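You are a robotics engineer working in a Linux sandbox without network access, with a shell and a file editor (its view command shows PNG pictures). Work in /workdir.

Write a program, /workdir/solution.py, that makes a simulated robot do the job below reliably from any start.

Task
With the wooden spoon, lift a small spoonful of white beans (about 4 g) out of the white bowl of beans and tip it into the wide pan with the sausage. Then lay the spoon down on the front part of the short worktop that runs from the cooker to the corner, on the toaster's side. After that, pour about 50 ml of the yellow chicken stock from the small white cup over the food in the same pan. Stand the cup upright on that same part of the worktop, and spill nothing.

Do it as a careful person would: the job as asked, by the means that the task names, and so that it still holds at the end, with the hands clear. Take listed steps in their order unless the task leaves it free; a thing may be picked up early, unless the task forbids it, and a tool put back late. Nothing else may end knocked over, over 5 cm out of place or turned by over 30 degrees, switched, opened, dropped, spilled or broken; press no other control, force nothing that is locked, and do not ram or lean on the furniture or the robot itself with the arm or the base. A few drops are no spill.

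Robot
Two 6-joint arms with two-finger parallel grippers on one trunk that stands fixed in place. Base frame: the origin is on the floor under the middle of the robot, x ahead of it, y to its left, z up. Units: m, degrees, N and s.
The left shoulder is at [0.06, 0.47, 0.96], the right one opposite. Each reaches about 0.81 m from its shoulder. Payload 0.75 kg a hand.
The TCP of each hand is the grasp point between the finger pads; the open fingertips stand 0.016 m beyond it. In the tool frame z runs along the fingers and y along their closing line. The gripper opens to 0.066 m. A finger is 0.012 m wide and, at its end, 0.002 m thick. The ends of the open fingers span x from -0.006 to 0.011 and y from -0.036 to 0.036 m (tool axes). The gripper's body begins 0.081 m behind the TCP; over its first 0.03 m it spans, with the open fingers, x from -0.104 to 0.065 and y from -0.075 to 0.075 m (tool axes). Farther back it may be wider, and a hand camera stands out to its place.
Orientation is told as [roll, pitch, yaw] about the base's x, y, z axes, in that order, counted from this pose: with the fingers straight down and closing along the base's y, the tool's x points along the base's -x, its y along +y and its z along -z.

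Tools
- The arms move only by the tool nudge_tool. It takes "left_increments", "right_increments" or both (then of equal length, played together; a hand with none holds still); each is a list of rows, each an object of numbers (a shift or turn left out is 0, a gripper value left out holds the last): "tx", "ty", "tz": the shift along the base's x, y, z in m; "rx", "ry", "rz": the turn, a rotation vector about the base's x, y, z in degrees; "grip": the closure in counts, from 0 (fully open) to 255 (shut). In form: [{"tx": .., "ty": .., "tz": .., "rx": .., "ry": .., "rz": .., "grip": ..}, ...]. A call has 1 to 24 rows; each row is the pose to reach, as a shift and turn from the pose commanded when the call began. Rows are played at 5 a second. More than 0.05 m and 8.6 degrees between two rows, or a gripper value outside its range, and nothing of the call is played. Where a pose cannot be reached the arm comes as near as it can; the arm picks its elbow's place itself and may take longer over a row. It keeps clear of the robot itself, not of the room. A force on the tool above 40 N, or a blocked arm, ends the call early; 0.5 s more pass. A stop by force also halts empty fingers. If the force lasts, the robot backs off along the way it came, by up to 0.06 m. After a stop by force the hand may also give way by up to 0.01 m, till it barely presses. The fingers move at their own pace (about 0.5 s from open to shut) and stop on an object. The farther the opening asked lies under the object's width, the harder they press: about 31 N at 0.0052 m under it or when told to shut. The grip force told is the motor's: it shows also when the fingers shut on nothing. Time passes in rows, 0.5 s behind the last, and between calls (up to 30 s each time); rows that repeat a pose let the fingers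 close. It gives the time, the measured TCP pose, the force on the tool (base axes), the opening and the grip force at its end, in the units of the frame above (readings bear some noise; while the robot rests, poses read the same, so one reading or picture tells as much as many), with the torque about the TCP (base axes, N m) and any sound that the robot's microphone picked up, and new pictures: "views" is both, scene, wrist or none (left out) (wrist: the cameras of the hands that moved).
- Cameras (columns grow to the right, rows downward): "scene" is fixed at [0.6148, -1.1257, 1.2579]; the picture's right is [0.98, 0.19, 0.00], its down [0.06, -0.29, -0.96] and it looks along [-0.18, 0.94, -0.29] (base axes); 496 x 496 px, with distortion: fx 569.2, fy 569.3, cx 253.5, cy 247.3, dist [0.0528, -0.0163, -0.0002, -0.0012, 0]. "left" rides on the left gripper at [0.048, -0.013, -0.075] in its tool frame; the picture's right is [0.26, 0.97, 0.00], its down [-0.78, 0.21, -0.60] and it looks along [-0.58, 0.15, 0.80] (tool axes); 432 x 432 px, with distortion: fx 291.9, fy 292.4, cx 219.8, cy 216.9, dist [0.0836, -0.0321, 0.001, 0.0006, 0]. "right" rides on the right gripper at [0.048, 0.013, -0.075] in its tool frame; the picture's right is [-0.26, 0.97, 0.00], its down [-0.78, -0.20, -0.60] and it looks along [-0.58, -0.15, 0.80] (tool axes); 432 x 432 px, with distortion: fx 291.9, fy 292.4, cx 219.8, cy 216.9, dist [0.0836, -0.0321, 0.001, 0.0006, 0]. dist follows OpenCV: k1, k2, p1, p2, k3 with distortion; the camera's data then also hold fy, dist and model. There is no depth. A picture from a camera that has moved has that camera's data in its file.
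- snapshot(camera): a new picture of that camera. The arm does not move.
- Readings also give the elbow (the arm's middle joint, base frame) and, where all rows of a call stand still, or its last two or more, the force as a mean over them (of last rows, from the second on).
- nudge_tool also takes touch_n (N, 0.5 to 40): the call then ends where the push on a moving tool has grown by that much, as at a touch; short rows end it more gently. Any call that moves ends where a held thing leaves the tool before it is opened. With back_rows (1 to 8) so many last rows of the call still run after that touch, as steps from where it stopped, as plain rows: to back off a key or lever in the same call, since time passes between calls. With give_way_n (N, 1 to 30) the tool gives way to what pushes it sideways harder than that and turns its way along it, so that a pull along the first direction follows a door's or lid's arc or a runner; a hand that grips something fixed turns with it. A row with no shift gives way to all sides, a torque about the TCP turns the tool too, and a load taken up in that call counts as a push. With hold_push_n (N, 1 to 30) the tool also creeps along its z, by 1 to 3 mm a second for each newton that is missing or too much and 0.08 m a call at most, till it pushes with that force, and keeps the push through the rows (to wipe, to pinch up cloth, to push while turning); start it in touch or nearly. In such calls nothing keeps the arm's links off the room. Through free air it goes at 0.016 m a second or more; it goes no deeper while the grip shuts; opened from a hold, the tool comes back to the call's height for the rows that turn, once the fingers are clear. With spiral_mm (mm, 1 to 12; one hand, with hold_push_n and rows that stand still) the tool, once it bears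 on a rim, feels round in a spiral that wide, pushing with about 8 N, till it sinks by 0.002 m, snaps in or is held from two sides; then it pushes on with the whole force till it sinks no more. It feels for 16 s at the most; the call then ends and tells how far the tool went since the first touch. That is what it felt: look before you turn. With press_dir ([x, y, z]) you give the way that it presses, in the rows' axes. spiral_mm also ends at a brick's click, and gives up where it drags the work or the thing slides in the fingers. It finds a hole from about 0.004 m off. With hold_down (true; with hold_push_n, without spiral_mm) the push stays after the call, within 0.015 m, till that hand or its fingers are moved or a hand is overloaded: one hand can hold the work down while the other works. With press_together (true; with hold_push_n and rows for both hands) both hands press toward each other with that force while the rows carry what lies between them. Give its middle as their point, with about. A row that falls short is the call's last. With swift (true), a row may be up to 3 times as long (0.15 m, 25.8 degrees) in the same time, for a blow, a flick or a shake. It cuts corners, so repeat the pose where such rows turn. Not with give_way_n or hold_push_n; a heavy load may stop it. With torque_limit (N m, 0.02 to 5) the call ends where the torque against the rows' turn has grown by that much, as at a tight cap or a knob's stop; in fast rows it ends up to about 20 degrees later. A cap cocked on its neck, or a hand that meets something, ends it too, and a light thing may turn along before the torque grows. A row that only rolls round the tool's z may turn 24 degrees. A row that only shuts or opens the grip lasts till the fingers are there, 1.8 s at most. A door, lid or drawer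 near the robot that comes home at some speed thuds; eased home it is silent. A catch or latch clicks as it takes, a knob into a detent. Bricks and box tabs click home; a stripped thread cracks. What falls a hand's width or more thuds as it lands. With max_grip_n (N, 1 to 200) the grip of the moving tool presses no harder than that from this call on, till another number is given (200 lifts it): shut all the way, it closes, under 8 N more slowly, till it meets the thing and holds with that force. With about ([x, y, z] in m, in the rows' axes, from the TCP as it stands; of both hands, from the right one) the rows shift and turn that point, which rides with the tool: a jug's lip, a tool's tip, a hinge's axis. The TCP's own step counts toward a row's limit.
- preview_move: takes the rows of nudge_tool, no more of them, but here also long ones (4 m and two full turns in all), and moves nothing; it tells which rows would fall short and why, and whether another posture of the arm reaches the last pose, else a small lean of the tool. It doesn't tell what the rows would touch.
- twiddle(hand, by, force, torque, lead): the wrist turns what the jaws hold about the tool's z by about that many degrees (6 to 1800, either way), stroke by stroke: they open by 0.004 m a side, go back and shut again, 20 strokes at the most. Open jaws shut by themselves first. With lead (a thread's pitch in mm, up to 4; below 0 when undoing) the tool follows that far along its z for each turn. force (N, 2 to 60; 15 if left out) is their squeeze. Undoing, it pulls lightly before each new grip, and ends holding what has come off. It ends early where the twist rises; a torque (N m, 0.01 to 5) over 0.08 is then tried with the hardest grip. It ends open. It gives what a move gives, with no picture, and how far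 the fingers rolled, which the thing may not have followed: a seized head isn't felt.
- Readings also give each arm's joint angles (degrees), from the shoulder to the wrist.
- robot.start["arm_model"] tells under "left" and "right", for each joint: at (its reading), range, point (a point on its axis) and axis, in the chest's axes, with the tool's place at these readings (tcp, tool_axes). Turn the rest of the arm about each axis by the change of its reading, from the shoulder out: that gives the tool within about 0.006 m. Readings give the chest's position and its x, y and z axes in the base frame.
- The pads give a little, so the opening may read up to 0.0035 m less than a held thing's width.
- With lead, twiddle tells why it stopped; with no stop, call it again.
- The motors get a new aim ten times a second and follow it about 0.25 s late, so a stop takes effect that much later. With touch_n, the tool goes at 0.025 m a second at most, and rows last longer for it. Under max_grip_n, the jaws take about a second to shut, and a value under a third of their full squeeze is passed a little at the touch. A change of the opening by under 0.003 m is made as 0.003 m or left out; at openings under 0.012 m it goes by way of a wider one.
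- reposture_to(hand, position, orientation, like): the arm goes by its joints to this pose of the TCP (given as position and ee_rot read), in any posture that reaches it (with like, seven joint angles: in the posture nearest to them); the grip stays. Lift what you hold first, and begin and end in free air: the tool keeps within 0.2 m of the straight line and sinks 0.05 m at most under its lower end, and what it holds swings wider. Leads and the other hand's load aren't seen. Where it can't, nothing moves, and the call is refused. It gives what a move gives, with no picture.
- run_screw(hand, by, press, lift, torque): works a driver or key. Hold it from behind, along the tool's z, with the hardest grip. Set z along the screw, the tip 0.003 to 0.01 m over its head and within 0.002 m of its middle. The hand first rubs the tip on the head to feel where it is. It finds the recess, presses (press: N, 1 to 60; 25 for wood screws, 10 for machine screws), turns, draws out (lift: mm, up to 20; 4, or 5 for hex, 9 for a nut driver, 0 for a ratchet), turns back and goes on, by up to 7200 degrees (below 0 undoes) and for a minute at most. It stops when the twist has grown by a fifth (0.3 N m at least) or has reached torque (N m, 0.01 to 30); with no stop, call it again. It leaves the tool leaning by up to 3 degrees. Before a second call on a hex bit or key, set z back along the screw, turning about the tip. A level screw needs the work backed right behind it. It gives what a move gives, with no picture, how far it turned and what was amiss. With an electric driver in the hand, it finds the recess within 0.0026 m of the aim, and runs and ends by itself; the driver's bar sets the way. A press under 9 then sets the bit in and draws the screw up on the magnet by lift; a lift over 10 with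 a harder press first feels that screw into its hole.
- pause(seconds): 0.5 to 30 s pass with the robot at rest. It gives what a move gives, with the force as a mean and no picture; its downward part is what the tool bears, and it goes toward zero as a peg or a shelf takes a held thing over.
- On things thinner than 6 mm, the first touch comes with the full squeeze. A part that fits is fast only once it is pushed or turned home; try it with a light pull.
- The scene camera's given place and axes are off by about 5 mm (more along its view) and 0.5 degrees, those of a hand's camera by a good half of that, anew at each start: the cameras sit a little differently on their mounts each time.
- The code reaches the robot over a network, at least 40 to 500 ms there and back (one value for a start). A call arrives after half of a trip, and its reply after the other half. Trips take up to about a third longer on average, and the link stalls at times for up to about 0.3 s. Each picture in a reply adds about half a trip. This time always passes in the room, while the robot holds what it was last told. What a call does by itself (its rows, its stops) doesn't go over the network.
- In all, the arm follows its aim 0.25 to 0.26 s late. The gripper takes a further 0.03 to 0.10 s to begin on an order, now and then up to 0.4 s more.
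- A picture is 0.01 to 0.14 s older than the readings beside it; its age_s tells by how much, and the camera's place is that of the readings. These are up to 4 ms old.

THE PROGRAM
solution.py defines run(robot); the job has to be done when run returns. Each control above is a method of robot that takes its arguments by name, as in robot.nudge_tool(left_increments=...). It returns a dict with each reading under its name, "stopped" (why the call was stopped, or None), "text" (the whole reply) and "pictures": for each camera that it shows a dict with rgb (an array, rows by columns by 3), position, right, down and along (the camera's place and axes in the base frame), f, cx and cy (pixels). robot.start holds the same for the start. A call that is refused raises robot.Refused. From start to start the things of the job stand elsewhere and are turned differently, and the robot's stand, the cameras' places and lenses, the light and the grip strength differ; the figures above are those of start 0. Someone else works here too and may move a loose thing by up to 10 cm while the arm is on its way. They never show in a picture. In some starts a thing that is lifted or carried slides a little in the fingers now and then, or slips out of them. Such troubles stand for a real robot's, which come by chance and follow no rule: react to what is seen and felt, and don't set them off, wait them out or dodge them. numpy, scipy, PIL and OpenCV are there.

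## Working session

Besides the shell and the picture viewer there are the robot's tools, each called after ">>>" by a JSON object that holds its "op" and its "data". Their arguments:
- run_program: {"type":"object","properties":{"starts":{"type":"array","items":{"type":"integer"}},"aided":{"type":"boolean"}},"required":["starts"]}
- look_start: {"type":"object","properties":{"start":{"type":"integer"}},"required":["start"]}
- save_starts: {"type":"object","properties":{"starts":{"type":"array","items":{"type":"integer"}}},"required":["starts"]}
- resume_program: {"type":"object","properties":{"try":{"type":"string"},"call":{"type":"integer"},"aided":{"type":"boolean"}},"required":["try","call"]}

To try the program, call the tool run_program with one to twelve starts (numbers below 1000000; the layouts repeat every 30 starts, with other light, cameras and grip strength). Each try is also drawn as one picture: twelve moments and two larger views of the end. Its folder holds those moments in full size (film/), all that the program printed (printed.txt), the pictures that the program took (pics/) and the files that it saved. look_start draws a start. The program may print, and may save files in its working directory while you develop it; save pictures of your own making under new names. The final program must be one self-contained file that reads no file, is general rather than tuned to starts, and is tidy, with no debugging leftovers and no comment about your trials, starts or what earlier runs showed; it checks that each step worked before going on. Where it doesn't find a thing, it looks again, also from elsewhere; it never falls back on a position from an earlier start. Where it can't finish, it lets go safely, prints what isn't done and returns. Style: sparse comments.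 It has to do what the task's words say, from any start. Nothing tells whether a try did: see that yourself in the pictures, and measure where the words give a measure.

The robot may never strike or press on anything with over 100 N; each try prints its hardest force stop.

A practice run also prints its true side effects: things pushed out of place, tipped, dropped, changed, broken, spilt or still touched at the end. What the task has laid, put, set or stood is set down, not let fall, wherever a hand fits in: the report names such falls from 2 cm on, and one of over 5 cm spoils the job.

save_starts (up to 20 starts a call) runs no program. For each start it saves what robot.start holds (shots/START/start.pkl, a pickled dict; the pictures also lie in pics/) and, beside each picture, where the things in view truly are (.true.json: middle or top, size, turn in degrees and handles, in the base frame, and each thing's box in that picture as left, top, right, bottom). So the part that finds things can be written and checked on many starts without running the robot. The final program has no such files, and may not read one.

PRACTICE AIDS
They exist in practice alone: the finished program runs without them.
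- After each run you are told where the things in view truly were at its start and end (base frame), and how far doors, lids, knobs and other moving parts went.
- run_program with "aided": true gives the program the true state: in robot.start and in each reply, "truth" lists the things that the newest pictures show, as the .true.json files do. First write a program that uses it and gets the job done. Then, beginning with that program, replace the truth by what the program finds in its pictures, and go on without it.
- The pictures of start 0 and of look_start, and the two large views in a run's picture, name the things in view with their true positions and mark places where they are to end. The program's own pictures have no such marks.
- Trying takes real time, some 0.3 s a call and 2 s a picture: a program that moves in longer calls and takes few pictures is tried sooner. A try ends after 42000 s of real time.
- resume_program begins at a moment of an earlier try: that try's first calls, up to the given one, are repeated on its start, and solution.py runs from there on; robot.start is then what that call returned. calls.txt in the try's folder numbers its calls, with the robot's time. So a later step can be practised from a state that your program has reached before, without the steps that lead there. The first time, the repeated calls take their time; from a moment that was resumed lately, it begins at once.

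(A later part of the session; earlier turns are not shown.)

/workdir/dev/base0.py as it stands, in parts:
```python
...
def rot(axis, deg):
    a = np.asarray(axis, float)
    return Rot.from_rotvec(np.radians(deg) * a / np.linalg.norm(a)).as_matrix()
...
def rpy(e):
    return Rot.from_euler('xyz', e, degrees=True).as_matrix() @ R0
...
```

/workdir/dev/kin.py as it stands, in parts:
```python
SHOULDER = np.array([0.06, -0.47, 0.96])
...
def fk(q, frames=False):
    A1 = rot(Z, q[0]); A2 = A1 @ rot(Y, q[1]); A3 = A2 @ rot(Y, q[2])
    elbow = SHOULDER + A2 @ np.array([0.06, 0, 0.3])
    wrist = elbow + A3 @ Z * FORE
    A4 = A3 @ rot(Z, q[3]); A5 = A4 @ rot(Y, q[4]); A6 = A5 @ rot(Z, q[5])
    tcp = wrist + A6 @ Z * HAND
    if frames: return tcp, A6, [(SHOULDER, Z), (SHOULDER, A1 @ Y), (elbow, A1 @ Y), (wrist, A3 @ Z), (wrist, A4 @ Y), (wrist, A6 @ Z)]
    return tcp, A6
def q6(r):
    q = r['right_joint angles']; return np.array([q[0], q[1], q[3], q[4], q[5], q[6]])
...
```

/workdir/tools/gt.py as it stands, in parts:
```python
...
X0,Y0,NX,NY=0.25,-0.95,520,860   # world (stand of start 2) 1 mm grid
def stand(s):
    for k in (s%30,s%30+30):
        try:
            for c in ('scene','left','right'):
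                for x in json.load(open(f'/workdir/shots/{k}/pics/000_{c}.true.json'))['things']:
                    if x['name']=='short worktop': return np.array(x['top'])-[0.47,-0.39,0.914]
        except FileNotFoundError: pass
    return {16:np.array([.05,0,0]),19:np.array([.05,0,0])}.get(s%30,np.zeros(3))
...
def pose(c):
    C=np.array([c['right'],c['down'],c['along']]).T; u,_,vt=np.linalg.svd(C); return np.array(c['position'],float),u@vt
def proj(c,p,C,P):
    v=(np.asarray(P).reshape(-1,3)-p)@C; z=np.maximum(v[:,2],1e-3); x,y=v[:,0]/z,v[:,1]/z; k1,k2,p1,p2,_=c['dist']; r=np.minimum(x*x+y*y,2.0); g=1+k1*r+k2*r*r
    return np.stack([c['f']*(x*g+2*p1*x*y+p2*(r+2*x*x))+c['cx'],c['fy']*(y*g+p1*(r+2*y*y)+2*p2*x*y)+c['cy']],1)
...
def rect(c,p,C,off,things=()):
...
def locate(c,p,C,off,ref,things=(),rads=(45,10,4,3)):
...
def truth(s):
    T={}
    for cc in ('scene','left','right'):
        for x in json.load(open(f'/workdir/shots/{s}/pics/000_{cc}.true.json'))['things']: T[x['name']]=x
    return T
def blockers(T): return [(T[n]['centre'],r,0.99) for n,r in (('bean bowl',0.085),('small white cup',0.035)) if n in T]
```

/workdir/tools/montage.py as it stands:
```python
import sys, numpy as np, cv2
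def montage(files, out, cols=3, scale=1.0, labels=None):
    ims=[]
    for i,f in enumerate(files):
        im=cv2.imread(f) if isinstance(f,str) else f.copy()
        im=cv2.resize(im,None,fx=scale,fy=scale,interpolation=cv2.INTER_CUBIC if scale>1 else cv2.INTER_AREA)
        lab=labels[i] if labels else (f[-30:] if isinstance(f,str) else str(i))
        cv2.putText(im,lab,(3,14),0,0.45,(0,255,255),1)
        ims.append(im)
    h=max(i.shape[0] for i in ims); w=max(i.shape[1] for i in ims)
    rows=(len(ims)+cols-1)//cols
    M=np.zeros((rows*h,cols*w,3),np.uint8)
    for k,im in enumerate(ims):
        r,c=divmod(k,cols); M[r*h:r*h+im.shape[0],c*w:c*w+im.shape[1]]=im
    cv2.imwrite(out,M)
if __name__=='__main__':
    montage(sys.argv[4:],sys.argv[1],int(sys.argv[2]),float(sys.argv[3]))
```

>>> {"op": "run_program", "data": {"starts": [3,16,22,9], "aided": true}}

```text
start 3: the program ran to its end; ended at 55 s after 23 calls; force stops 0; side effects: none; picture: runs/005_start3/film.png
truly, at the start (base frame, m): wooden spoon middle [0.352, -0.352, 0.92], turned 93.0 degrees; bean bowl middle [0.478, -0.44, 0.95], turned -90.0 degrees; saute pan middle [0.405, 0.054, 0.967], turned -154.0 degrees; short worktop top [0.47, -0.39, 0.914], turned -90.0 degrees; small white cup middle [0.525, -0.265, 0.95], turned 1.0 degrees; phone middle [0.375, 0.695, 0.918], turned -72.0 degrees; toaster cancel button middle [0.595, -0.468, 0.952], slid to -0.0 (shut 0.0, open 0.002); saucepan middle [0.626, 0.52, 0.992], turned 142.0 degrees; toaster browning dial middle [0.583, -0.527, 0.952], turned to 100.0 degrees (shut 0.0, open 250.0)
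truly, at the end (base frame, m): wooden spoon middle [0.352, -0.352, 0.92], turned 93.0 degrees; bean bowl middle [0.478, -0.44, 0.95], turned -90.0 degrees; saute pan middle [0.405, 0.054, 0.967], turned -154.0 degrees; short worktop top [0.47, -0.39, 0.914], turned -90.0 degrees; small white cup middle [0.525, -0.265, 0.95], turned 1.0 degrees; phone middle [0.375, 0.695, 0.918], turned -72.0 degrees; salt pig middle [0.651, -0.249, 0.973], turned -108.0 degrees; cube salt shaker middle [0.676, -0.333, 0.933], turned -86.0 degrees; gadget drawer middle [0.521, -0.368, 0.786], slid to 0.0 (shut 0.0, open 0.38); toaster cancel button middle [0.595, -0.468, 0.952], slid to -0.0 (shut 0.0, open 0.002); saucepan middle [0.626, 0.52, 0.992], turned 142.0 degrees; cube pepper shaker middle [0.68, -0.372, 0.933], turned -81.0 degrees
truly, parts that move: toaster cancel button slides from 0 (shut) to 2 (open) mm: -0 at the start, -0 to -0 on the way, -0 at the end; toaster browning dial turns from 0 (shut) to 250 (open) degrees: 100 at the start, 100 to 100 on the way, 100 at the end; gadget drawer slides from 0 (shut) to 380 (open) mm: 0 at the start, 0 to 0 on the way, 0 at the end; toaster lever slides from 0 (shut) to 76 (open) mm: -0 at the start, -0 to -0 on the way, -0 at the end; microwave start button slides from 0 (shut) to 2 (open) mm: -0 at the start, -0 to -0 on the way, -0 at the end
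-1.8, -9.1] w 0.0659 q [5.2, -1.5, 0.0, 88.3, 1.1, 107.1, 6.4]
v6 t 17.9 p [ 0.3296 -0.4785  1.0776] err [ 2.8 -2.7 -4.7] [ 0.6  1.1 -0.4] F [12.2, -3.0, 3.4] w 0.0659 q [-17.7, -13.3, 0.0, 104.2, 21.9, 97.6, -62.3]
v7 t 20.8 p [ 0.2568 -0.2798  1.0722] err [-1.4 -2.5 -0.8] [ 0.1 -0.5  0.2] F [-4.3, -9.1, -8.2] w 0.0659 q [53.1, -14.0, 0.0, 103.7, -12.4, 94.6, 70.7]
v8 t 23.5 p [ 0.3996 -0.141   1.1259] err [-2.6  0.1 -1.3] [-0.9 -0.   0.3] F [-16.0, -15.7, -14.2] w 0.0659 q [45.7, 21.9, 0.0, 47.1, -3.8, 103.6, 118.8]
v9 t 25.3 p [ 0.3561 -0.1346  1.0813] err [0.  0.8 2.6] [ 0.1 -0.6 -0.3] F [0.6, 0.3, 4.5] w 0.0659 q [52.5, 24.3, 0.0, 52.6, -9.4, 109.7, 102.4]
v10 t 27.6 p [ 0.2274 -0.2715  1.1306] err [ 1.1  5.7 -3.6] [-0.9  0.2 -0.2] F [7.4, 10.5, 5.9] w 0.0659 q [61.2, -18.4, 0.0, 96.8, -15.0, 101.5, 83.7]
v11 t 30.8 p [ 0.2309 -0.5896  1.1176] err [-2.4  0.8  0.1] [ 1.1 -0.1 -0. ] F [-5.5, 7.4, -9.7] w 0.0659 q [-45.5, -24.6, 0.0, 104.0, 11.4, 105.8, -96.4]
v12 t 33.4 p [ 0.3129 -0.3635  1.0759] err [-4.1 -0.3 -1.3] [ 0.2 -0.  -0.2] F [-9.4, -3.3, -5.8] w 0.0659 q [17.2, -20.5, 0.0, 108.5, 7.7, 85.6, 8.1]
v13 t 36.1 p [ 0.2353 -0.4448  1.1089] err [1.8 0.6 1.5] [ 0.7  0.7 -0.2] F [8.8, 2.6, 6.9] w 0.0659 q [29.9, -44.1, 0.0, 119.3, -19.3, 92.3, -30.3]
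v14 t 38.2 p [ 0.3027 -0.3725  1.1137] err [-3.5 -1.4  0.6] [ 0.3 -0.2  0.6] F [-10.0, -4.6, -10.2] w 0.0659 q [27.3, -16.7, 0.0, 97.6, -7.2, 101.0, -3.1]
v15 t 40.3 p [ 0.4024 -0.4009  1.0706] err [-3.8  0.7 -1. ] [ 0.4  0.1 -0.3] F [-16.9, -3.5, -9.2] w 0.0659 q [10.4, 14.7, 0.0, 72.1, 2.1, 118.0, -35.8]
v16 t 43.4 p [ 0.2697 -0.4083  1.0957] err [ 0.  -1.  -1.1] [-0.1  0.5  0.1] F [9.1, -0.2, 9.1] w 0.0659 q [12.6, -36.8, 0.0, 116.9, 4.3, 84.0, 30.9]
v17 t 45.5 p [ 0.2723 -0.2266  1.1194] err [-2.6 -2.6  0.3] [-0.3 -0.5  0.4] F [-5.4, -9.7, -10.3] w 0.0659 q [54.7, -9.6, 0.0, 90.0, -9.4, 94.6, 82.8]
v18 t 48.0 p [ 0.3115 -0.2587  1.1029] err [ 0.1  2.4 -5.9] [-2.1  0.8 -0.1] F [8.3, 11.7, 6.5] w 0.0659 q [56.1, -11.7, 0.0, 99.1, -27.0, 87.0, 131.0]
v19 t 49.9 p [ 0.4418 -0.2048  1.1005] err [-3.7 -1.8 -2.3] [-1.1  0.3  0.2] F [-16.4, -11.6, -12.0] w 0.0659 q [37.9, 19.4, 0.0, 56.2, -7.4, 99.2, 135.5]
v20 t 51.9 p [ 0.4066 -0.3389  1.0951] err [  3.1   0.4 -11.2] [-1.3  1.1 -0.3] F [15.9, 5.5, 5.6] w 0.0659 q [16.4, -0.5, 0.0, 84.4, 8.1, 92.0, 92.2]
v21 t 54.6 p [ 0.337  -0.1608  1.104 ] err [-3.1 -0.2 -0.7] [-0.  -0.1 -0.3] F [-12.4, -16.9, -12.4] w 0.0659 q [50.7, 20.3, 0.0, 54.3, -6.0, 115.3, 65.4]

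start 16: the program ran to its end; ended at 49 s after 23 calls; force stops 0; side effects: none; picture: runs/005_start16/film.png
truly, at the start (base frame, m): wooden spoon middle [0.402, -0.352, 0.92], turned 93.0 degrees; bean bowl middle [0.544, -0.417, 0.95], turned -88.0 degrees; saute pan middle [0.455, 0.054, 0.967], turned -154.0 degrees; small white cup middle [0.559, -0.294, 0.95], turned 2.0 degrees; phone middle [0.425, 0.695, 0.918], turned -72.0 degrees
truly, at the end (base frame, m): wooden spoon middle [0.402, -0.352, 0.92], turned 93.0 degrees; bean bowl middle [0.544, -0.417, 0.95], turned -88.0 degrees; saute pan middle [0.455, 0.054, 0.967], turned -154.0 degrees; small white cup middle [0.559, -0.294, 0.95], turned 2.0 degrees; toaster browning dial middle [0.633, -0.527, 0.952], turned to 100.0 degrees (shut 0.0, open 250.0); phone middle [0.425, 0.695, 0.918], turned -72.0 degrees; toaster cancel button middle [0.645, -0.468, 0.952], slid to -0.0 (shut 0.0, open 0.002); measuring cup middle [0.2, -0.972, 0.97], turned -90.0 degrees; toaster lever middle [0.746, -0.512, 1.04], slid to -0.0 (shut 0.0, open 0.076); toaster middle [0.777, -0.517, 1.009], turned -98.0 degrees
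truly, parts that move: toaster cancel button slides from 0 (shut) to 2 (open) mm: -0 at the start, -0 to -0 on the way, -0 at the end; toaster browning dial turns from 0 (shut) to 250 (open) degrees: 100 at the start, 100 to 100 on the way, 100 at the end; toaster lever slides from 0 (shut) to 76 (open) mm: -0 at the start, -0 to -0 on the way, -0 at the end; gadget drawer slides from 0 (shut) to 380 (open) mm: 0 at the start, 0 to 0 on the way, 0 at the end
.1, -2.4, 8.8] w 0.0661 q [-12.1, -24.1, 0.0, 107.1, 13.2, 93.3, -28.4]
v6 t 15.7 p [ 0.4114 -0.4404  1.0803] err [-3.2 -2.5 -4.4] [ 0.4 -0.1  0. ] F [-15.6, -2.2, -9.3] w 0.0661 q [4.4, 8.5, 0.0, 76.6, 0.8, 109.3, 5.5]
v7 t 18.1 p [ 0.3785 -0.4795  1.0773] err [ 1.7 -3.7 -5. ] [ 0.8  1.1 -0.2] F [11.9, -2.0, 3.1] w 0.0661 q [-15.5, -4.4, 0.0, 95.1, 22.5, 97.1, -60.2]
v8 t 20.7 p [ 0.3029 -0.2789  1.0713] err [-5.3 -1.6 -1.7] [-0.1 -0.3  0.4] F [-7.0, -9.7, -8.5] w 0.0661 q [46.4, -8.1, 0.0, 98.0, -12.8, 93.2, 63.9]
v9 t 22.5 p [ 0.4042 -0.1389  1.0763] err [-1.9 -3.5 -2.4] [-0.8 -0.   0.2] F [-18.2, -21.9, -14.2] w 0.0661 q [47.9, 33.8, 0.0, 37.6, -10.6, 115.3, 95.9]
v10 t 24.5 p [ 0.2765 -0.2753  1.1322] err [ 0.2  1.9 -2. ] [-0.8  0.3 -0.2] F [7.7, 8.7, 8.8] w 0.0661 q [51.8, -13.9, 0.0, 92.4, -14.5, 99.1, 74.7]
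v11 t 27.3 p [ 0.2812 -0.5901  1.1166] err [-2.1  0.3 -0.9] [0.9 0.5 0.1] F [-8.1, 6.7, -10.6] w 0.0661 q [-37.3, -17.3, 0.0, 98.2, 11.5, 103.2, -88.6]
v12 t 29.5 p [ 0.3618 -0.3672  1.0758] err [-5.2 -4.  -1.4] [0.3 0.5 0.2] F [-11.2, -5.1, -6.6] w 0.0661 q [13.7, -11.5, 0.0, 100.2, 8.3, 85.8, 4.3]
v13 t 31.9 p [ 0.2831 -0.445   1.1077] err [-0.4  0.4  0.3] [ 0.5  1.2 -0.2] F [7.5, 4.1, 8.9] w 0.0661 q [21.6, -35.6, 0.0, 115.3, -17.3, 86.0, -36.8]
v14 t 33.7 p [ 0.354  -0.3736  1.1127] err [-2.2 -2.5 -0.4] [0.3 0.3 0.7] F [-11.2, -4.8, -9.7] w 0.0661 q [22.7, -7.8, 0.0, 89.1, -7.1, 100.5, -7.8]
v15 t 36.1 p [ 0.2414 -0.6011  1.0841] err [-2.6  0.7 -0.6] [0.9 0.8 0.4] F [-2.6, 9.0, -8.0] w 0.0661 q [-61.0, -25.6, 0.0, 115.2, 28.6, 96.5, -138.3]
v16 t 37.5 p [ 0.2492 -0.7085  1.1306] err [-0.   0.5 -0.7] [1.1 0.5 0.2] F [-4.2, 11.7, -10.5] w 0.0661 q [-67.8, -6.4, 0.0, 88.0, 26.4, 106.3, -145.6]
v17 t 40.2 p [ 0.4636 -0.4656  1.0967] err [-2.7 -3.  -1.7] [0.8 1.1 0.2] F [-18.0, -0.4, -11.6] w 0.0661 q [-1.3, 14.2, 0.0, 64.6, 4.0, 107.5, -82.6]
v18 t 43.2 p [ 0.232  -0.8181  1.1376] err [-1.6 -4.3 -2. ] [1.1 1.  0.2] F [-3.1, 19.1, -11.8] w 0.0661 q [-77.2, 15.2, 0.0, 60.3, 30.8, 116.8, -155.7]
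v19 t 45.4 p [ 0.2602 -0.5671  1.0889] err [-1.2 -2.6  3.8] [1.1 0.6 0.6] F [3.8, -7.9, 8.2] w 0.0661 q [-44.4, -37.2, 0.0, 120.5, 20.9, 82.7, -113.4]
v20 t 47.4 p [ 0.2686 -0.5142  1.1281] err [-3.5 -2.4 -0.6] [ 0.4  0.1 -0.1] F [-7.5, 3.2, -10.4] w 0.0661 q [-27.5, -28.8, 0.0, 105.7, 16.9, 100.9, -54.5]
v21 t 49.0 p [ 0.3522 -0.6112  1.1142] err [-3.3  0.2 -2.8] [ 1.2  0.4 -0.1] F [-12.6, 9.6, -10.2] w 0.0661 q [-32.6, 6.3, 0.0, 74.7, 12.6, 118.1, -73.5]

start 22: the program ran to its end; ended at 54 s after 23 calls; force stops 0; side effects: none; picture: runs/005_start22/film.png
truly, at the start (base frame, m): wooden spoon middle [0.395, -0.295, 0.92], turned -98.0 degrees; bean bowl middle [0.528, -0.44, 0.95], turned -90.0 degrees; saute pan middle [0.372, 0.056, 0.967], turned 178.0 degrees; short worktop top [0.52, -0.39, 0.914], turned -90.0 degrees; small white cup middle [0.586, -0.278, 0.95], turned 35.0 degrees; phone middle [0.425, 0.695, 0.918], turned -72.0 degrees
truly, at the end (base frame, m): wooden spoon middle [0.395, -0.295, 0.92], turned -98.0 degrees; bean bowl middle [0.528, -0.44, 0.95], turned -90.0 degrees; saute pan middle [0.372, 0.056, 0.967], turned 178.0 degrees; small white cup middle [0.586, -0.278, 0.95], turned 35.0 degrees; phone middle [0.425, 0.695, 0.918], turned -72.0 degrees; toaster browning dial middle [0.633, -0.527, 0.952], turned to 100.0 degrees (shut 0.0, open 250.0)
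truly, parts that move: toaster cancel button slides from 0 (shut) to 2 (open) mm: -0 at the start, -0 to -0 on the way, -0 at the end; toaster browning dial turns from 0 (shut) to 250 (open) degrees: 100 at the start, 100 to 100 on the way, 100 at the end; gadget drawer slides from 0 (shut) to 380 (open) mm: 0 at the start, 0 to 0 on the way, 0 at the end; toaster lever slides from 0 (shut) to 76 (open) mm: -0 at the start, -0 to -0 on the way, -0 at the end
2.0, 9.0] w 0.0659 q [-12.5, -25.6, 0.0, 108.0, 13.2, 94.2, -28.7]
v6 t 17.2 p [ 0.4035 -0.4424  1.0849] err [-4.1 -4.5  0.2] [ 0.8 -0.4 -0.1] F [-17.4, -2.0, -10.8] w 0.0659 q [4.0, 6.6, 0.0, 78.1, 1.1, 109.3, 5.3]
v7 t 19.8 p [ 0.3721 -0.4787  1.077 ] err [ 2.3 -2.9 -5.3] [ 1.1  1.5 -0.1] F [15.8, -3.8, 4.3] w 0.0659 q [-15.8, -5.3, 0.0, 96.2, 22.7, 97.5, -60.6]
v8 t 22.6 p [ 0.2958 -0.2815  1.0743] err [-5.4 -4.2  1.3] [-0.1 -0.2  0.5] F [-8.7, -11.3, -10.0] w 0.0659 q [47.0, -9.4, 0.0, 98.8, -12.7, 93.8, 64.3]
v9 t 25.2 p [ 0.4426 -0.1399  1.1256] err [-2.6  1.2 -1.6] [-1.4  0.1  0.2] F [-18.8, -18.0, -16.0] w 0.0659 q [42.2, 35.8, 0.0, 23.2, -3.8, 113.9, 114.8]
v10 t 27.0 p [ 0.4028 -0.1324  1.0602] err [  3.7   3.  -18.5] [-1.9  0.7 -0. ] F [22.3, 25.7, 10.1] w 0.0659 q [48.5, 35.1, 0.0, 38.7, -10.5, 114.4, 96.9]
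v11 t 29.1 p [ 0.2705 -0.2726  1.1333] err [ 1.2  4.6 -0.9] [-1.   0.2 -0. ] F [9.2, 11.0, 10.0] w 0.0659 q [53.3, -14.1, 0.0, 92.3, -14.9, 99.7, 75.9]
v12 t 32.1 p [ 0.2745 -0.5872  1.1171] err [-1.8  3.2 -0.4] [1.1 0.4 0.2] F [-7.4, 8.1, -11.9] w 0.0659 q [-37.9, -18.7, 0.0, 99.3, 11.7, 103.5, -89.2]
v13 t 34.5 p [ 0.3537 -0.3658  1.0772] err [-6.3 -2.6  0. ] [ 0.3  0.3 -0. ] F [-12.6, -3.2, -7.4] w 0.0659 q [14.3, -13.0, 0.0, 101.4, 8.2, 85.9, 5.1]
v14 t 37.1 p [ 0.2756 -0.4453  1.1057] err [-0.9  0.1 -1.7] [0.6 1.1 0.1] F [10.3, 3.2, 9.6] w 0.0659 q [22.4, -37.1, 0.0, 116.5, -17.3, 86.4, -36.3]
v15 t 39.2 p [ 0.3449 -0.3719  1.1131] err [-4.3 -0.8  0. ] [0.4 0.  0.7] F [-13.0, -4.5, -11.6] w 0.0659 q [23.6, -9.5, 0.0, 90.8, -7.1, 100.2, -6.8]
v16 t 41.8 p [ 0.2335 -0.6006  1.0836] err [-3.5  1.2 -1.1] [0.9 0.9 0.5] F [-3.2, 9.9, -10.0] w 0.0659 q [-62.7, -26.3, 0.0, 115.8, 28.4, 97.6, -139.9]
v17 t 43.4 p [ 0.2413 -0.7085  1.1321] err [-0.9  0.5  0.8] [1.4 0.5 0.2] F [-3.1, 13.8, -11.7] w 0.0659 q [-69.2, -6.7, 0.0, 88.1, 26.4, 107.4, -146.7]
v18 t 46.2 p [ 0.4558 -0.4634  1.0949] err [-3.5 -0.8 -3.5] [0.9 0.9 0. ] F [-19.9, 0.0, -11.8] w 0.0659 q [-1.0, 12.1, 0.0, 67.9, 4.1, 106.0, -82.2]
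v19 t 49.4 p [ 0.2246 -0.8131  1.1364] err [-2.   0.7 -3.2] [1.3 1.  0.3] F [-1.5, 15.9, -9.3] w 0.0659 q [-78.1, 13.8, 0.0, 62.8, 30.4, 116.7, -157.1]
v20 t 51.8 p [ 0.2522 -0.5677  1.0877] err [-2.2 -3.2  2.6] [1.4 0.8 0.5] F [5.7, -9.8, 8.4] w 0.0659 q [-46.6, -38.0, 0.0, 121.2, 21.4, 83.9, -115.2]
v21 t 54.0 p [ 0.261  -0.5145  1.1302] err [-4.1 -2.7  1.5] [0.8 0.1 0.3] F [-8.2, 4.1, -12.0] w 0.0659 q [-28.9, -29.9, 0.0, 106.1, 17.3, 102.1, -55.9]

start 9: the program ran to its end; ended at 52 s after 23 calls; force stops 0; side effects: none; picture: runs/005_start9/film.png
truly, at the start (base frame, m): wooden spoon middle [0.349, -0.423, 0.92], turned 89.0 degrees; bean bowl middle [0.479, -0.458, 0.95], turned -5.0 degrees; saute pan middle [0.404, 0.054, 0.967], turned -154.0 degrees; short worktop top [0.47, -0.39, 0.914], turned -90.0 degrees; small white cup middle [0.448, -0.324, 0.95], turned -21.0 degrees; phone middle [0.375, 0.695, 0.918], turned -72.0 degrees; toaster cancel button middle [0.596, -0.468, 0.952], slid to -0.0 (shut 0.0, open 0.002); toaster browning dial middle [0.584, -0.527, 0.952], turned to 100.0 degrees (shut 0.0, open 250.0); saucepan middle [0.626, 0.52, 0.992], turned 142.0 degrees; toaster lever middle [0.696, -0.512, 1.04], slid to -0.0 (shut 0.0, open 0.076)
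truly, at the end (base frame, m): wooden spoon middle [0.349, -0.423, 0.92], turned 89.0 degrees; bean bowl middle [0.479, -0.458, 0.95], turned -5.0 degrees; saute pan middle [0.404, 0.054, 0.967], turned -154.0 degrees; small white cup middle [0.448, -0.324, 0.95], turned -21.0 degrees; phone middle [0.375, 0.695, 0.918], turned -72.0 degrees; salt pig middle [0.651, -0.249, 0.973], turned -108.0 degrees; cube salt shaker middle [0.676, -0.333, 0.933], turned -86.0 degrees; gadget drawer middle [0.521, -0.368, 0.786], slid to 0.0 (shut 0.0, open 0.38); toaster cancel button middle [0.596, -0.468, 0.952], slid to -0.0 (shut 0.0, open 0.002); saucepan middle [0.626, 0.52, 0.992], turned 142.0 degrees; cube pepper shaker middle [0.68, -0.372, 0.933], turned -81.0 degrees
truly, parts that move: toaster cancel button slides from 0 (shut) to 2 (open) mm: -0 at the start, -0 to -0 on the way, -0 at the end; toaster browning dial turns from 0 (shut) to 250 (open) degrees: 100 at the start, 100 to 100 on the way, 100 at the end; toaster lever slides from 0 (shut) to 76 (open) mm: -0 at the start, -0 to -0 on the way, -0 at the end; gadget drawer slides from 0 (shut) to 380 (open) mm: 0 at the start, 0 to 0 on the way, 0 at the end
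.0, -2.1, -8.1] w 0.0661 q [5.4, -1.9, 0.0, 89.2, 0.9, 107.0, 6.5]
v6 t 17.2 p [ 0.3265 -0.4784  1.0787] err [ 2.7 -2.6 -3.6] [ 0.4  0.7 -0.4] F [12.6, -2.3, 3.6] w 0.0661 q [-17.9, -14.1, 0.0, 104.8, 21.9, 97.6, -62.6]
v7 t 20.0 p [ 0.2528 -0.2791  1.0721] err [-2.4 -1.8 -0.9] [-0.3 -0.3  0.2] F [-4.8, -8.8, -8.5] w 0.0661 q [53.8, -14.0, 0.0, 103.9, -12.4, 95.1, 71.3]
v8 t 22.6 p [ 0.3972 -0.1408  1.1246] err [-2.   0.3 -2.6] [-1.   0.2  0.3] F [-15.6, -15.7, -14.4] w 0.0661 q [45.9, 21.6, 0.0, 47.8, -3.7, 103.5, 119.0]
v9 t 24.4 p [ 0.3533 -0.1352  1.0791] err [0.2 0.2 0.4] [-0.2 -0.4 -0.1] F [-3.4, -4.1, 1.0] w 0.0661 q [52.8, 23.9, 0.0, 53.7, -9.5, 109.4, 102.4]
v10 t 26.6 p [ 0.2242 -0.2738  1.1318] err [ 0.9  3.4 -2.4] [-1.   0.1 -0.2] F [6.2, 8.7, 5.1] w 0.0661 q [61.6, -19.0, 0.0, 97.1, -15.2, 101.9, 84.1]
v11 t 29.6 p [ 0.2302 -0.5902  1.117 ] err [-0.1  0.2 -0.5] [ 1.1  0.2 -0.3] F [-4.4, 6.6, -9.1] w 0.0661 q [-45.6, -24.6, 0.0, 104.1, 11.3, 105.8, -96.3]
v12 t 32.0 p [ 0.3097 -0.365   1.0757] err [-4.3 -1.8 -1.5] [-0.1  0.4  0.1] F [-9.2, -3.2, -6.2] w 0.0661 q [17.3, -20.7, 0.0, 108.6, 7.5, 86.2, 8.0]
v13 t 34.6 p [ 0.2304 -0.4443  1.1085] err [-0.1  1.1  1.1] [ 0.8  0.4 -0. ] F [8.6, 2.2, 5.7] w 0.0661 q [31.3, -45.2, 0.0, 119.9, -19.6, 92.7, -29.2]
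v14 t 36.5 p [ 0.3003 -0.3717  1.112 ] err [-2.9 -0.6 -1.1] [0.2 0.1 0.2] F [-7.6, -4.9, -9.9] w 0.0661 q [27.6, -16.9, 0.0, 98.1, -7.1, 101.0, -2.4]
v15 t 38.5 p [ 0.4001 -0.4015  1.0678] err [-3.1  0.1 -3.8] [ 0.4  0.1 -0.4] F [-16.1, -2.7, -9.3] w 0.0661 q [10.3, 14.1, 0.0, 73.4, 2.1, 117.2, -35.7]
v16 t 41.5 p [ 0.2666 -0.4079  1.0976] err [-0.1 -0.6  0.8] [-0.2  0.5 -0.1] F [7.5, 0.1, 8.0] w 0.0661 q [13.2, -37.3, 0.0, 116.8, 3.8, 84.6, 31.7]
v17 t 43.5 p [ 0.2723 -0.225   1.1191] err [ 0.4 -1.   0. ] [-0.5 -0.4  0.2] F [-6.0, -10.4, -10.0] w 0.0661 q [54.9, -9.2, 0.0, 89.7, -9.5, 94.8, 83.2]
v18 t 45.9 p [ 0.3082 -0.2596  1.1036] err [-0.2  1.5 -5.2] [-1.7  0.8 -0. ] F [6.8, 10.4, 6.5] w 0.0661 q [56.3, -12.4, 0.0, 99.6, -26.8, 87.0, 131.2]
v19 t 47.7 p [ 0.4397 -0.2034  1.0999] err [-2.8 -0.4 -2.9] [-1.6  0.6  0.2] F [-16.2, -12.4, -11.8] w 0.0661 q [38.3, 19.6, 0.0, 56.0, -7.6, 99.7, 135.7]
v20 t 49.5 p [ 0.4038 -0.3366  1.0984] err [ 3.3  2.7 -7.9] [-1.1  1.  -0.2] F [14.7, 4.9, 4.8] w 0.0661 q [16.8, -0.9, 0.0, 84.3, 8.2, 92.3, 92.5]
v21 t 52.0 p [ 0.3356 -0.1615  1.1039] err [-1.5 -0.9 -0.8] [-0.5 -0.2  0.1] F [-11.8, -15.7, -12.6] w 0.0661 q [51.0, 20.2, 0.0, 54.6, -6.4, 115.5, 65.2]
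```

```bash
cd /workdir; cat > /tmp/t.py <<'E'
import sys; sys.path.insert(0,'tools')
from gt import *
cv2.setNumThreads(1)
ref,poses0=pickle.load(open('tools/ref0.pkl','rb'))
V=[]
for s,run in ((0,'004_start0'),(3,'005_start3'),(16,'005_start16'),(22,'005_start22'),(9,'005_start9')):
    L=pickle.load(open(f'runs/{run}/log.pkl','rb')); T=truth(s)
    c0=L[0][1]['pictures']['right']; dR=poses0[s][1]@pose(c0)[1].T
    for tag,r in L:
        c=r['pictures'].get('right')
        if c is None: continue
        p,C=pose(c); V.append(dict(s=s,c=c,r=r,off=stand(s),b=blockers(T),p=p,C=dR@C,n=0))
for it in range(5):
    for v in V:
        p,C,n,rms=locate(v['c'],v['p'],v['C'],v['off'],ref,v['b'],rads=(3,) if v['n']>=25 else (45,10,4,3))
        if n>=25 and rms<0.25: v.update(p=p,C=C,n=n,rms=rms)
        else: v['n']=0
    S=np.zeros((NY,NX),np.float32); W=S.copy()
    for v in V:
        if v['n']: H,M=rect(v['c'],v['p'],v['C'],v['off'],v['b']); S+=H; W+=M
    ref=S/np.maximum(W,1.5)
    print(it,sum(v['n']>0 for v in V),len(V),np.median([v['rms'] for v in V if v['n']]),flush=True)
pickle.dump((ref,V),open('tools/ref1.pkl','wb'))
cv2.imwrite('view/a.png',np.clip(ref.T*700+128,0,255).astype(np.uint8))
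for v in V:
    if v['n'] and v['s'] in (3,16):
        p,C=pose(v['c']); dR=v['C']@C.T; tcp=np.array(v['r']['right_position'])
        print(v['s'],v['n'],round(v['rms'],2),'dtcp',np.round((v['p']+dR@(tcp-p)-tcp)*1000,0),'drot',np.round(np.degrees(Rot.from_matrix(dR).as_rotvec()),1),np.round(v['r']['right_joint angles']).astype(int))
E
time python3 /tmp/t.py
```

```text
0 102 108 0.0742531073363466
1 102 108 0.06498305522117676
2 103 108 0.06400492995494744
3 103 108 0.06280656171027488
4 103 108 0.062876823266933
3 150 0.04 dtcp [11. -4. -6.] drot [-4.8 -2.  -0.3] [ 36 -13   0  78   0 116  36]
3 212 0.07 dtcp [ 3. -1. -1.] drot [-6.1  0.6  1.5] [  3 -10   0  97 -13 100 -45]
3 128 0.06 dtcp [ 3. -1. -7.] drot [-5.8  0.3  1.5] [  6   2   0  83   7 114 -38]
3 101 0.04 dtcp [13. -5. -5.] drot [-5.1 -2.9  2.1] [ 43 -30   0 121  -2  67  60]
3 111 0.06 dtcp [-1.  0. -9.] drot [-5.7  1.4  2.3] [ -9  -7   0 100  17 103 -56]
3 79 0.06 dtcp [  1.  -2. -10.] drot [-5.8  2.1  1.1] [-16 -33   0 113  14  97 -31]
3 94 0.06 dtcp [ 3. -4. -4.] drot [-5.7  0.5  1.6] [  5  -2   0  88   1 107   6]
3 112 0.06 dtcp [ -2.   2. -10.] drot [-5.6  2.2  2.2] [-18 -13   0 104  22  98 -62]
3 58 0.05 dtcp [16. -5. -0.] drot [-4.3 -3.4  1.8] [ 53 -14   0 104 -12  95  71]
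3 118 0.06 dtcp [ 8. -5. -3.] drot [-4.  -2.4 -0.1] [ 46  22   0  47  -4 104 119]
3 104 0.05 dtcp [ 9. -4. -0.] drot [-4.  -3.   0.5] [ 52  24   0  53  -9 110 102]
3 108 0.04 dtcp [17. -4. -0.] drot [-3.7 -3.8  0.8] [ 61 -18   0  97 -15 102  84]
3 92 0.08 dtcp [-4.  7. -7.] drot [-4.1  4.3  1. ] [-46 -25   0 104  11 106 -96]
3 81 0.06 dtcp [ 6. -6. -8.] drot [-5.9 -0.8  1.9] [ 17 -20   0 108   8  86   8]
3 245 0.05 dtcp [13. -3. -0.] drot [-5.8 -1.8  0.3] [ 30 -44   0 119 -19  92 -30]
3 171 0.06 dtcp [ 9. -4. -3.] drot [-5.7 -1.6  1. ] [ 27 -17   0  98  -7 101  -3]
3 107 0.06 dtcp [ 2.  1. -4.] drot [-5.8 -0.2  1.6] [ 10  15   0  72   2 118 -36]
3 103 0.06 dtcp [ 7. -7. -7.] drot [-5.9 -0.4  1.2] [ 13 -37   0 117   4  84  31]
3 107 0.04 dtcp [14. -6. -1.] drot [-4.  -3.5  1.1] [ 55 -10   0  90  -9  95  83]
3 94 0.04 dtcp [12. -4.  4.] drot [-4.  -3.6  1.5] [ 56 -12   0  99 -27  87 131]
3 102 0.06 dtcp [ 5. -4. -2.] drot [-4.7 -2.3  0.5] [ 38  19   0  56  -7  99 136]
3 152 0.07 dtcp [ 3. -6. -7.] drot [-5.4 -0.7  1.5] [16  0  0 84  8 92 92]
3 127 0.05 dtcp [10. -4. -1.] drot [-4.  -2.8  0.4] [ 51  20   0  54  -6 115  65]
16 127 0.05 dtcp [ 4.  2. -8.] drot [2.5 0.3 5.5] [ 36  -7   0  67   0 120  36]
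16 218 0.08 dtcp [ 9. 11. -4.] drot [-0.6 -2.3  3.8] [-38 -39   0 118   9  83 -99]
16 200 0.07 dtcp [  2.   8. -11.] drot [ 3.1 -0.2  4.4] [  3   0   0  88 -14 100 -46]
16 110 0.06 dtcp [ 1.  7. -7.] drot [ 4.2 -1.6  4.1] [  5  12   0  69   7 117 -38]
16 102 0.06 dtcp [ 6.  1. -3.] drot [ 1.1 -0.5  3.6] [ 35 -22   0 115   1  65  51]
16 107 0.07 dtcp [ 4.  9. -4.] drot [ 3.6 -3.2  3.2] [ -8   2   0  89  17 104 -55]
16 96 0.07 dtcp [ 8.  7. -4.] drot [ 1.6 -3.   4. ] [-12 -24   0 107  13  93 -28]
16 76 0.08 dtcp [ 3.  3. -9.] drot [ 4.1 -1.   4.4] [  4   8   0  77   1 109   6]
16 106 0.06 dtcp [ 6.  9. -1.] drot [ 2.2 -4.   3.2] [-16  -4   0  95  22  97 -60]
16 68 0.06 dtcp [ 4. -1. -7.] drot [2.1 2.2 4.3] [ 46  -8   0  98 -13  93  64]
16 102 0.06 dtcp [ 4. -7. -4.] drot [2.5 2.5 5. ] [ 48  34   0  38 -11 115  96]
16 73 0.04 dtcp [ 3. -1. -6.] drot [1.5 2.  4.7] [ 52 -14   0  92 -14  99  75]
16 132 0.1 dtcp [ 7. 10. -5.] drot [ 0.9 -3.6  4. ] [-37 -17   0  98  12 103 -89]
16 96 0.07 dtcp [ 6.  5. -4.] drot [ 2.4 -1.4  3.9] [ 14 -12   0 100   8  86   4]
16 198 0.06 dtcp [ 3. 11. -9.] drot [0.9 0.6 4.4] [ 22 -36   0 115 -17  86 -37]
16 156 0.06 dtcp [ 4.  6. -8.] drot [2.6 0.4 4.7] [ 23  -8   0  89  -7 100  -8]
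16 102 0.06 dtcp [7. 9. 0.] drot [-1.6 -4.5  2.5] [ -61  -26    0  115   29   96 -138]
16 199 0.07 dtcp [ 4. 10. -1.] drot [-1.9 -4.5  3.1] [ -68   -6    0   88   26  106 -146]
16 80 0.05 dtcp [-1.  8. -7.] drot [ 3.3 -1.8  4.4] [ -1  14   0  65   4 108 -83]
16 205 0.06 dtcp [ 0. 11. -0.] drot [-2.5 -4.5  3.1] [ -77   15    0   60   31  117 -156]
16 165 0.08 dtcp [ 8.  9. -1.] drot [-1.1 -3.2  3.3] [ -44  -37    0  120   21   83 -113]
16 129 0.05 dtcp [ 9.  8. -3.] drot [ 0.9 -3.6  4.1] [-28 -29   0 106  17 101 -54]
16 122 0.09 dtcp [ 5.  9. -6.] drot [ 2.4 -4.2  3.8] [-33   6   0  75  13 118 -74]
real	1m49.449s
user	3m21.280s
sys	0m14.456s
```

```bash
cd /workdir; cat > /tmp/t.py <<'E'
import sys; sys.path.insert(0,'tools')
from gt import *
exec(open('dev/base0.py').read()); exec(open('dev/kin.py').read())
ref,V=pickle.load(open('tools/ref1.pkl','rb'))
V=[v for v in V if v['n']>45]
np.set_printoptions(suppress=True,linewidth=200,precision=2)
def grav(q):
    tcp,R,J=fk(q,True); w=J[3][0]; e=J[2][0]
    ms=[(0.8,(SHOULDER+e)/2,2),(0.7,(e+w)/2,3),(0.9,w+R@np.array([-0.01,0,0.07]),6)]
    return np.array([sum(np.cross(c-o,[0,0,-9.81*m])@a for m,c,k in ms if k>j) for j,(o,a) in enumerate(J)])
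for v in V:
    v['q']=q6(v['r']); v['g']=grav(v['q']); p,C=pose(v['c']); v['p0'],v['C0']=p,C; v['tcp'],v['R'],v['J']=fk(v['q'],True)
    dR=v['C']@C.T; w=Rot.from_matrix(dR).as_rotvec(); v['y']=np.r_[(v['p']+dR@(v['tcp']-p)-v['tcp'])*1000,np.degrees(w)]
    v['Jm']=np.array([np.r_[np.cross(a,v['tcp']-o)*1000*np.pi/180,a] for o,a in v['J']]).T
    B=np.zeros((6,6)); B[:3,:3]=v['R']; B[3:,3:]=v['R']; v['B']=B
Wt=np.array([1,1,1,4,4,4.])
for name in ('off','off+mount','off+mount+g','off+mount+g+sign'):
  print(name)
  for s in (0,3,16,22,9):
    U=[v for v in V if v['s']==s]
    def cols(v):
        c=[v['Jm']]
        if 'mount' in name: c.append(v['B'])
        if '+g' in name: c.append((v['Jm']*v['g'])[:,1:5])
        if 'sign' in name: c.append((v['Jm']*np.tanh(v['g']/0.03))[:,3:6])
        return np.hstack(c)
    A=np.vstack([cols(v)*Wt[:,None] for v in U]); y=np.concatenate([v['y']*Wt for v in U])
    x=np.linalg.solve(A.T@A+0.02*np.eye(A.shape[1]),A.T@y); res=((y-A@x).reshape(-1,6)/Wt)
    print(' ',s,len(U),'res',res.std(0),'x',x)
E
python3 /tmp/t.py
```

```text
off
  0 11 res [2.2  1.7  0.72 0.2  0.17 0.06] x [ 0.83  0.14 -0.58 -1.46  0.43 -1.78]
  3 23 res [2.31 5.62 2.05 0.28 0.26 0.13] x [ 1.86  0.89 -0.01 -5.4   0.01 -0.11]
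  16 23 res [3.31 5.37 1.83 0.16 0.18 0.22] x [-0.63 -0.75  1.83  2.69 -2.37 -4.81]
  22 23 res [4.69 5.06 1.29 0.36 0.2  0.11] x [ 2.05  0.14 -0.42 -3.7   0.45 -4.23]
  9 20 res [0.87 1.76 0.69 0.32 0.18 0.17] x [-0.95 -0.57 -0.27  2.49  0.02  1.14]
off+mount
  0 11 res [0.73 1.42 0.56 0.11 0.09 0.05] x [ 0.68  0.   -0.34 -1.51  0.45 -0.97 -1.34  2.5  -0.45 -0.16 -0.16 -0.97]
  3 23 res [1.52 2.18 1.82 0.22 0.21 0.11] x [ 2.09  0.34 -0.04 -5.43  0.44  0.04 -6.36  2.75  3.82  0.45  0.26  0.04]
  16 23 res [0.82 1.   1.17 0.1  0.14 0.11] x [-1.04 -0.93  1.03  2.64 -1.35 -2.55 -6.8   0.46  6.52  0.14  0.08 -2.55]
  22 23 res [1.25 2.14 1.26 0.25 0.16 0.09] x [ 1.77 -0.07  0.04 -3.84  0.38 -2.27 -8.14  3.49 -0.37  0.34 -0.16 -2.27]
  9 20 res [0.57 0.87 0.75 0.15 0.1  0.09] x [-0.94 -0.7   0.81  2.48 -0.76  0.59 -1.01  0.66 -5.14 -0.1  -0.32  0.59]
off+mount+g
  0 11 res [0.88 1.3  0.48 0.11 0.09 0.04] x [ 0.68  0.18 -0.52 -1.49  0.57 -0.97 -1.61  2.54  0.01 -0.16 -0.24 -0.97 -0.03  0.01  0.27  1.02]
  3 23 res [1.46 2.19 1.28 0.23 0.27 0.13] x [ 2.07  0.66 -3.01 -5.38  0.41  0.04 -5.84  2.57  3.63  0.53  0.32  0.04 -0.06  0.81 -1.02 -1.  ]
  16 23 res [0.71 0.73 0.86 0.17 0.12 0.11] x [-1.06 -1.02  3.57  2.73 -1.28 -2.57 -7.22  0.22  6.71  0.18 -0.01 -2.57  0.01 -0.7   1.03  0.47]
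  22 23 res [1.23 2.11 1.24 0.26 0.16 0.1 ] x [ 1.78 -0.21 -1.33 -3.84  0.4  -2.27 -8.16  3.42 -0.34  0.34 -0.16 -2.27  0.03  0.37  0.05 -0.46]
  9 20 res [0.51 0.76 0.59 0.15 0.13 0.1 ] x [-0.95 -0.62  3.8   2.48 -0.87  0.59 -0.99  0.7  -5.61 -0.09 -0.33  0.59 -0.03 -0.78  0.07  0.31]
off+mount+g+sign
  0 11 res [0.89 1.27 0.49 0.1  0.09 0.05] x [ 0.68  0.17 -0.61 -1.47  0.55 -0.97 -1.43  2.51  0.05 -0.15 -0.19 -0.97 -0.03  0.04  0.57  2.31 -0.11 -0.16  0.27]
  3 23 res [1.46 2.18 1.27 0.23 0.27 0.13] x [ 2.07  0.66 -3.01 -5.37  0.43  0.03 -5.84  2.55  3.75  0.53  0.32  0.03 -0.06  0.8  -0.66 -0.74 -0.07 -0.04  0.06]
  16 23 res [0.68 0.72 0.86 0.17 0.11 0.09] x [-1.07 -1.01  3.78  2.74 -1.28 -2.57 -7.22  0.18  6.78  0.19 -0.02 -2.57  0.01 -0.76  1.21  1.49 -0.03 -0.14 -0.11]
  22 23 res [1.22 2.11 1.24 0.26 0.16 0.1 ] x [ 1.78 -0.22 -1.44 -3.84  0.4  -2.27 -8.16  3.43 -0.35  0.33 -0.16 -2.27  0.04  0.41 -0.06 -0.67  0.02  0.03 -0.05]
  9 20 res [0.54 0.74 0.58 0.15 0.13 0.08] x [-0.95 -0.62  4.08  2.48 -0.92  0.6  -1.    0.69 -5.83 -0.08 -0.33  0.6  -0.03 -0.85 -0.22  0.65  0.06 -0.06 -0.15]
```

```bash
cd /workdir; cat > /tmp/t2.py <<'E'
src=open('/tmp/t.py').read().split('Wt=np.array')[0]; exec(src)
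Wt=np.array([1,1,1,4,4,4.])
def tr(M): return np.vstack([M,np.zeros_like(M)])
def blocks(v):
    q=v['q']; A1=rot(Z,q[0]); A2=A1@rot(Y,q[1]); A3=A2@rot(Y,q[2]); A4=A3@rot(Z,q[3]); A5=A4@rot(Y,q[4])
    def rt(M,o): return np.array([np.r_[np.cross(a,v['tcp']-o)*1000*np.pi/180,a] for a in M.T]).T
    return dict(off=v['Jm'],mt=tr(v['R']),mr=v['B'][:,3:5],bt=tr(np.eye(3)),br=rt(np.eye(3)[:,:2],SHOULDER),t1=tr(A1[:,:2]),t2=tr(A2[:,[0,2]]),t3=tr(A3[:,[0,2]]),t4=tr(A4[:,:2]),t5=tr(A5[:,:2]),g=(v['Jm']*v['g'])[:,1:3],
       sc=tr(((v['p']-v['off']-[.45,-.4,.914])*10)[:,None]))
import itertools
base=['off','mr']
names=['mt','bt','br','t1','t2','t3','t4','t5','g','sc']
def fit(ns,show=False):
    tot=[]
    for s in (0,3,16,22,9):
        U=[v for v in V if v['s']==s]
        A=np.vstack([np.hstack([blocks(v)[n] for n in ns])*Wt[:,None] for v in U]); y=np.concatenate([v['y']*Wt for v in U])
        x=np.linalg.solve(A.T@A+0.01*np.eye(A.shape[1]),A.T@y); res=((y-A@x).reshape(-1,6)/Wt); tot.append(res)
        if show: print(' ',s,x)
    return np.vstack(tot).std(0)
for k in range(5):
    sc={n:fit(base+[n]) for n in names if n not in base}
    b=min(sc,key=lambda n:np.linalg.norm(sc[n]*Wt)); base.append(b); print(base,sc[b],{n:round(np.linalg.norm(x*Wt),2).item() for n,x in sc.items()})
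    if k in(1,2): fit(base,True)
E
python3 /tmp/t2.py
```

```text
['off', 'mr', 'mt'] [1.2  1.71 1.27 0.2  0.16 0.1 ] {'mt': 2.67, 'bt': 3.35, 'br': 5.26, 't1': 5.96, 't2': 6.04, 't3': 6.08, 't4': 5.67, 't5': 5.95, 'g': 6.07, 'sc': 4.53}
['off', 'mr', 'mt', 'bt'] [0.51 0.79 0.72 0.12 0.12 0.1 ] {'bt': 1.44, 'br': 2.39, 't1': 2.39, 't2': 2.52, 't3': 2.45, 't4': 2.51, 't5': 2.43, 'g': 2.57, 'sc': 2.51}
  0 [ 0.28 -0.46 -0.37 -1.56  1.   -2.32 -0.2  -0.19 -0.7   1.87 -3.72  2.36  4.35 -6.02]
  3 [ 1.3  -0.55  0.83 -5.51  0.54 -0.68  0.36  0.31 -3.73 -1.11  3.35  4.99  8.85 -0.14]
  16 [-1.16 -0.64  0.53  2.63 -1.18 -5.2   0.12  0.08 -7.8  -0.83  6.78 -2.87  1.13 -0.98]
  22 [ 0.78 -0.12  0.04 -3.91  0.52 -5.5   0.23 -0.23 -5.27 -0.42 -0.98  0.58  9.17 -0.48]
  9 [-0.92 -0.5   0.34  2.47 -0.52  1.19 -0.1  -0.32 -1.57  1.13 -5.79 -1.29 -0.76 -2.13]
['off', 'mr', 'mt', 'bt', 'sc'] [0.44 0.41 0.71 0.12 0.12 0.09] {'br': 1.25, 't1': 1.39, 't2': 1.35, 't3': 1.37, 't4': 1.24, 't5': 1.33, 'g': 1.37, 'sc': 1.21}
  0 [ 0.27 -0.25 -0.17 -1.58  0.58 -2.36 -0.22 -0.17 -0.06  2.02 -5.05 -0.67  4.5  -2.16 -0.98]
  3 [ 1.29 -0.41  0.84 -5.53  0.37 -0.69  0.36  0.33 -1.8  -0.63  0.7   3.65  9.09  1.21 -1.22]
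  16 [-1.17 -0.38  0.43  2.63 -1.34 -5.22  0.11  0.09 -6.04 -0.19  3.77 -5.14  0.86  0.37 -1.28]
  22 [ 0.75  0.05  0.04 -3.92  0.36 -5.54  0.21 -0.22 -3.84  0.01 -3.22 -0.94  9.27  0.73 -0.91]
  9 [-0.92 -0.43  0.34  2.46 -0.59  1.19 -0.1  -0.31 -0.65  1.39 -7.15 -1.94 -0.66 -1.55 -0.58]
['off', 'mr', 'mt', 'bt', 'sc', 'br'] [0.44 0.38 0.47 0.09 0.1  0.09] {'br': 0.99, 't1': 1.18, 't2': 1.19, 't3': 1.19, 't4': 1.09, 't5': 1.11, 'g': 1.18}
['off', 'mr', 'mt', 'bt', 'sc', 'br', 't4'] [0.36 0.34 0.42 0.09 0.1  0.09] {'t1': 0.95, 't2': 0.96, 't3': 0.95, 't4': 0.92, 't5': 0.94, 'g': 0.96}
```

```bash
cd /workdir; cat > /tmp/t.py <<'E'
import sys; sys.path.insert(0,'tools')
from gt import *
from montage import montage
exec(open('dev/base0.py').read()); exec(open('dev/kin.py').read())
np.set_printoptions(suppress=True,linewidth=200,precision=1)
ims=[]
for s in (3,16,22,9,0,2,5,6):
    d=pickle.load(open(f'shots/{s}/start.pkl','rb')); c=d['pictures']['right']; p,C=pose(c); R=rpy(d['right_ee_rot']); t=np.array(d['right_position'])
    print(s,R.T@(p-t)*1000,np.round((R.T@C)[:,2],3).tolist(),d['right_width'])
    w=d['right_width']/2
    P=np.array([[x,y,0.016] for x in (-.006,.006,0.011) for y in (-w,w)]+[[x,y,0.0] for x in (-.006,.006) for y in (-w,w)])
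    uv=proj(c,p,C,t+P@R.T)
    im=(255*(c['rgb'][...,::-1]/255.)**0.6).astype(np.uint8); im=cv2.resize(im[100:260,80:400],None,fx=2.5,fy=2.5,interpolation=cv2.INTER_CUBIC)
    for u in uv: cv2.circle(im,tuple(np.round((u-[80,100]+.5)*2.5-.5).astype(int).tolist()),2,(0,0,255),-1)
    ims.append(im)
montage(ims,'view/a.png',2,1.0)
E
python3 /tmp/t.py
```

```text
3 [ 50.   12.6 -72.5] [-0.578, -0.154, 0.801] 0.0659
16 [ 49.7  12.6 -72.9] [-0.576, -0.151, 0.803] 0.0661
22 [ 49.7  12.5 -72.7] [-0.577, -0.155, 0.802] 0.0659
9 [ 49.8  12.3 -72.8] [-0.576, -0.154, 0.803] 0.0661
0 [ 49.9  12.9 -72.6] [-0.578, -0.152, 0.802] 0.0659
2 [ 49.8  12.5 -72.8] [-0.577, -0.151, 0.803] 0.0661
5 [ 49.7  12.6 -72.8] [-0.577, -0.154, 0.802] 0.066
6 [ 49.6  12.6 -72.9] [-0.579, -0.152, 0.801] 0.066
```

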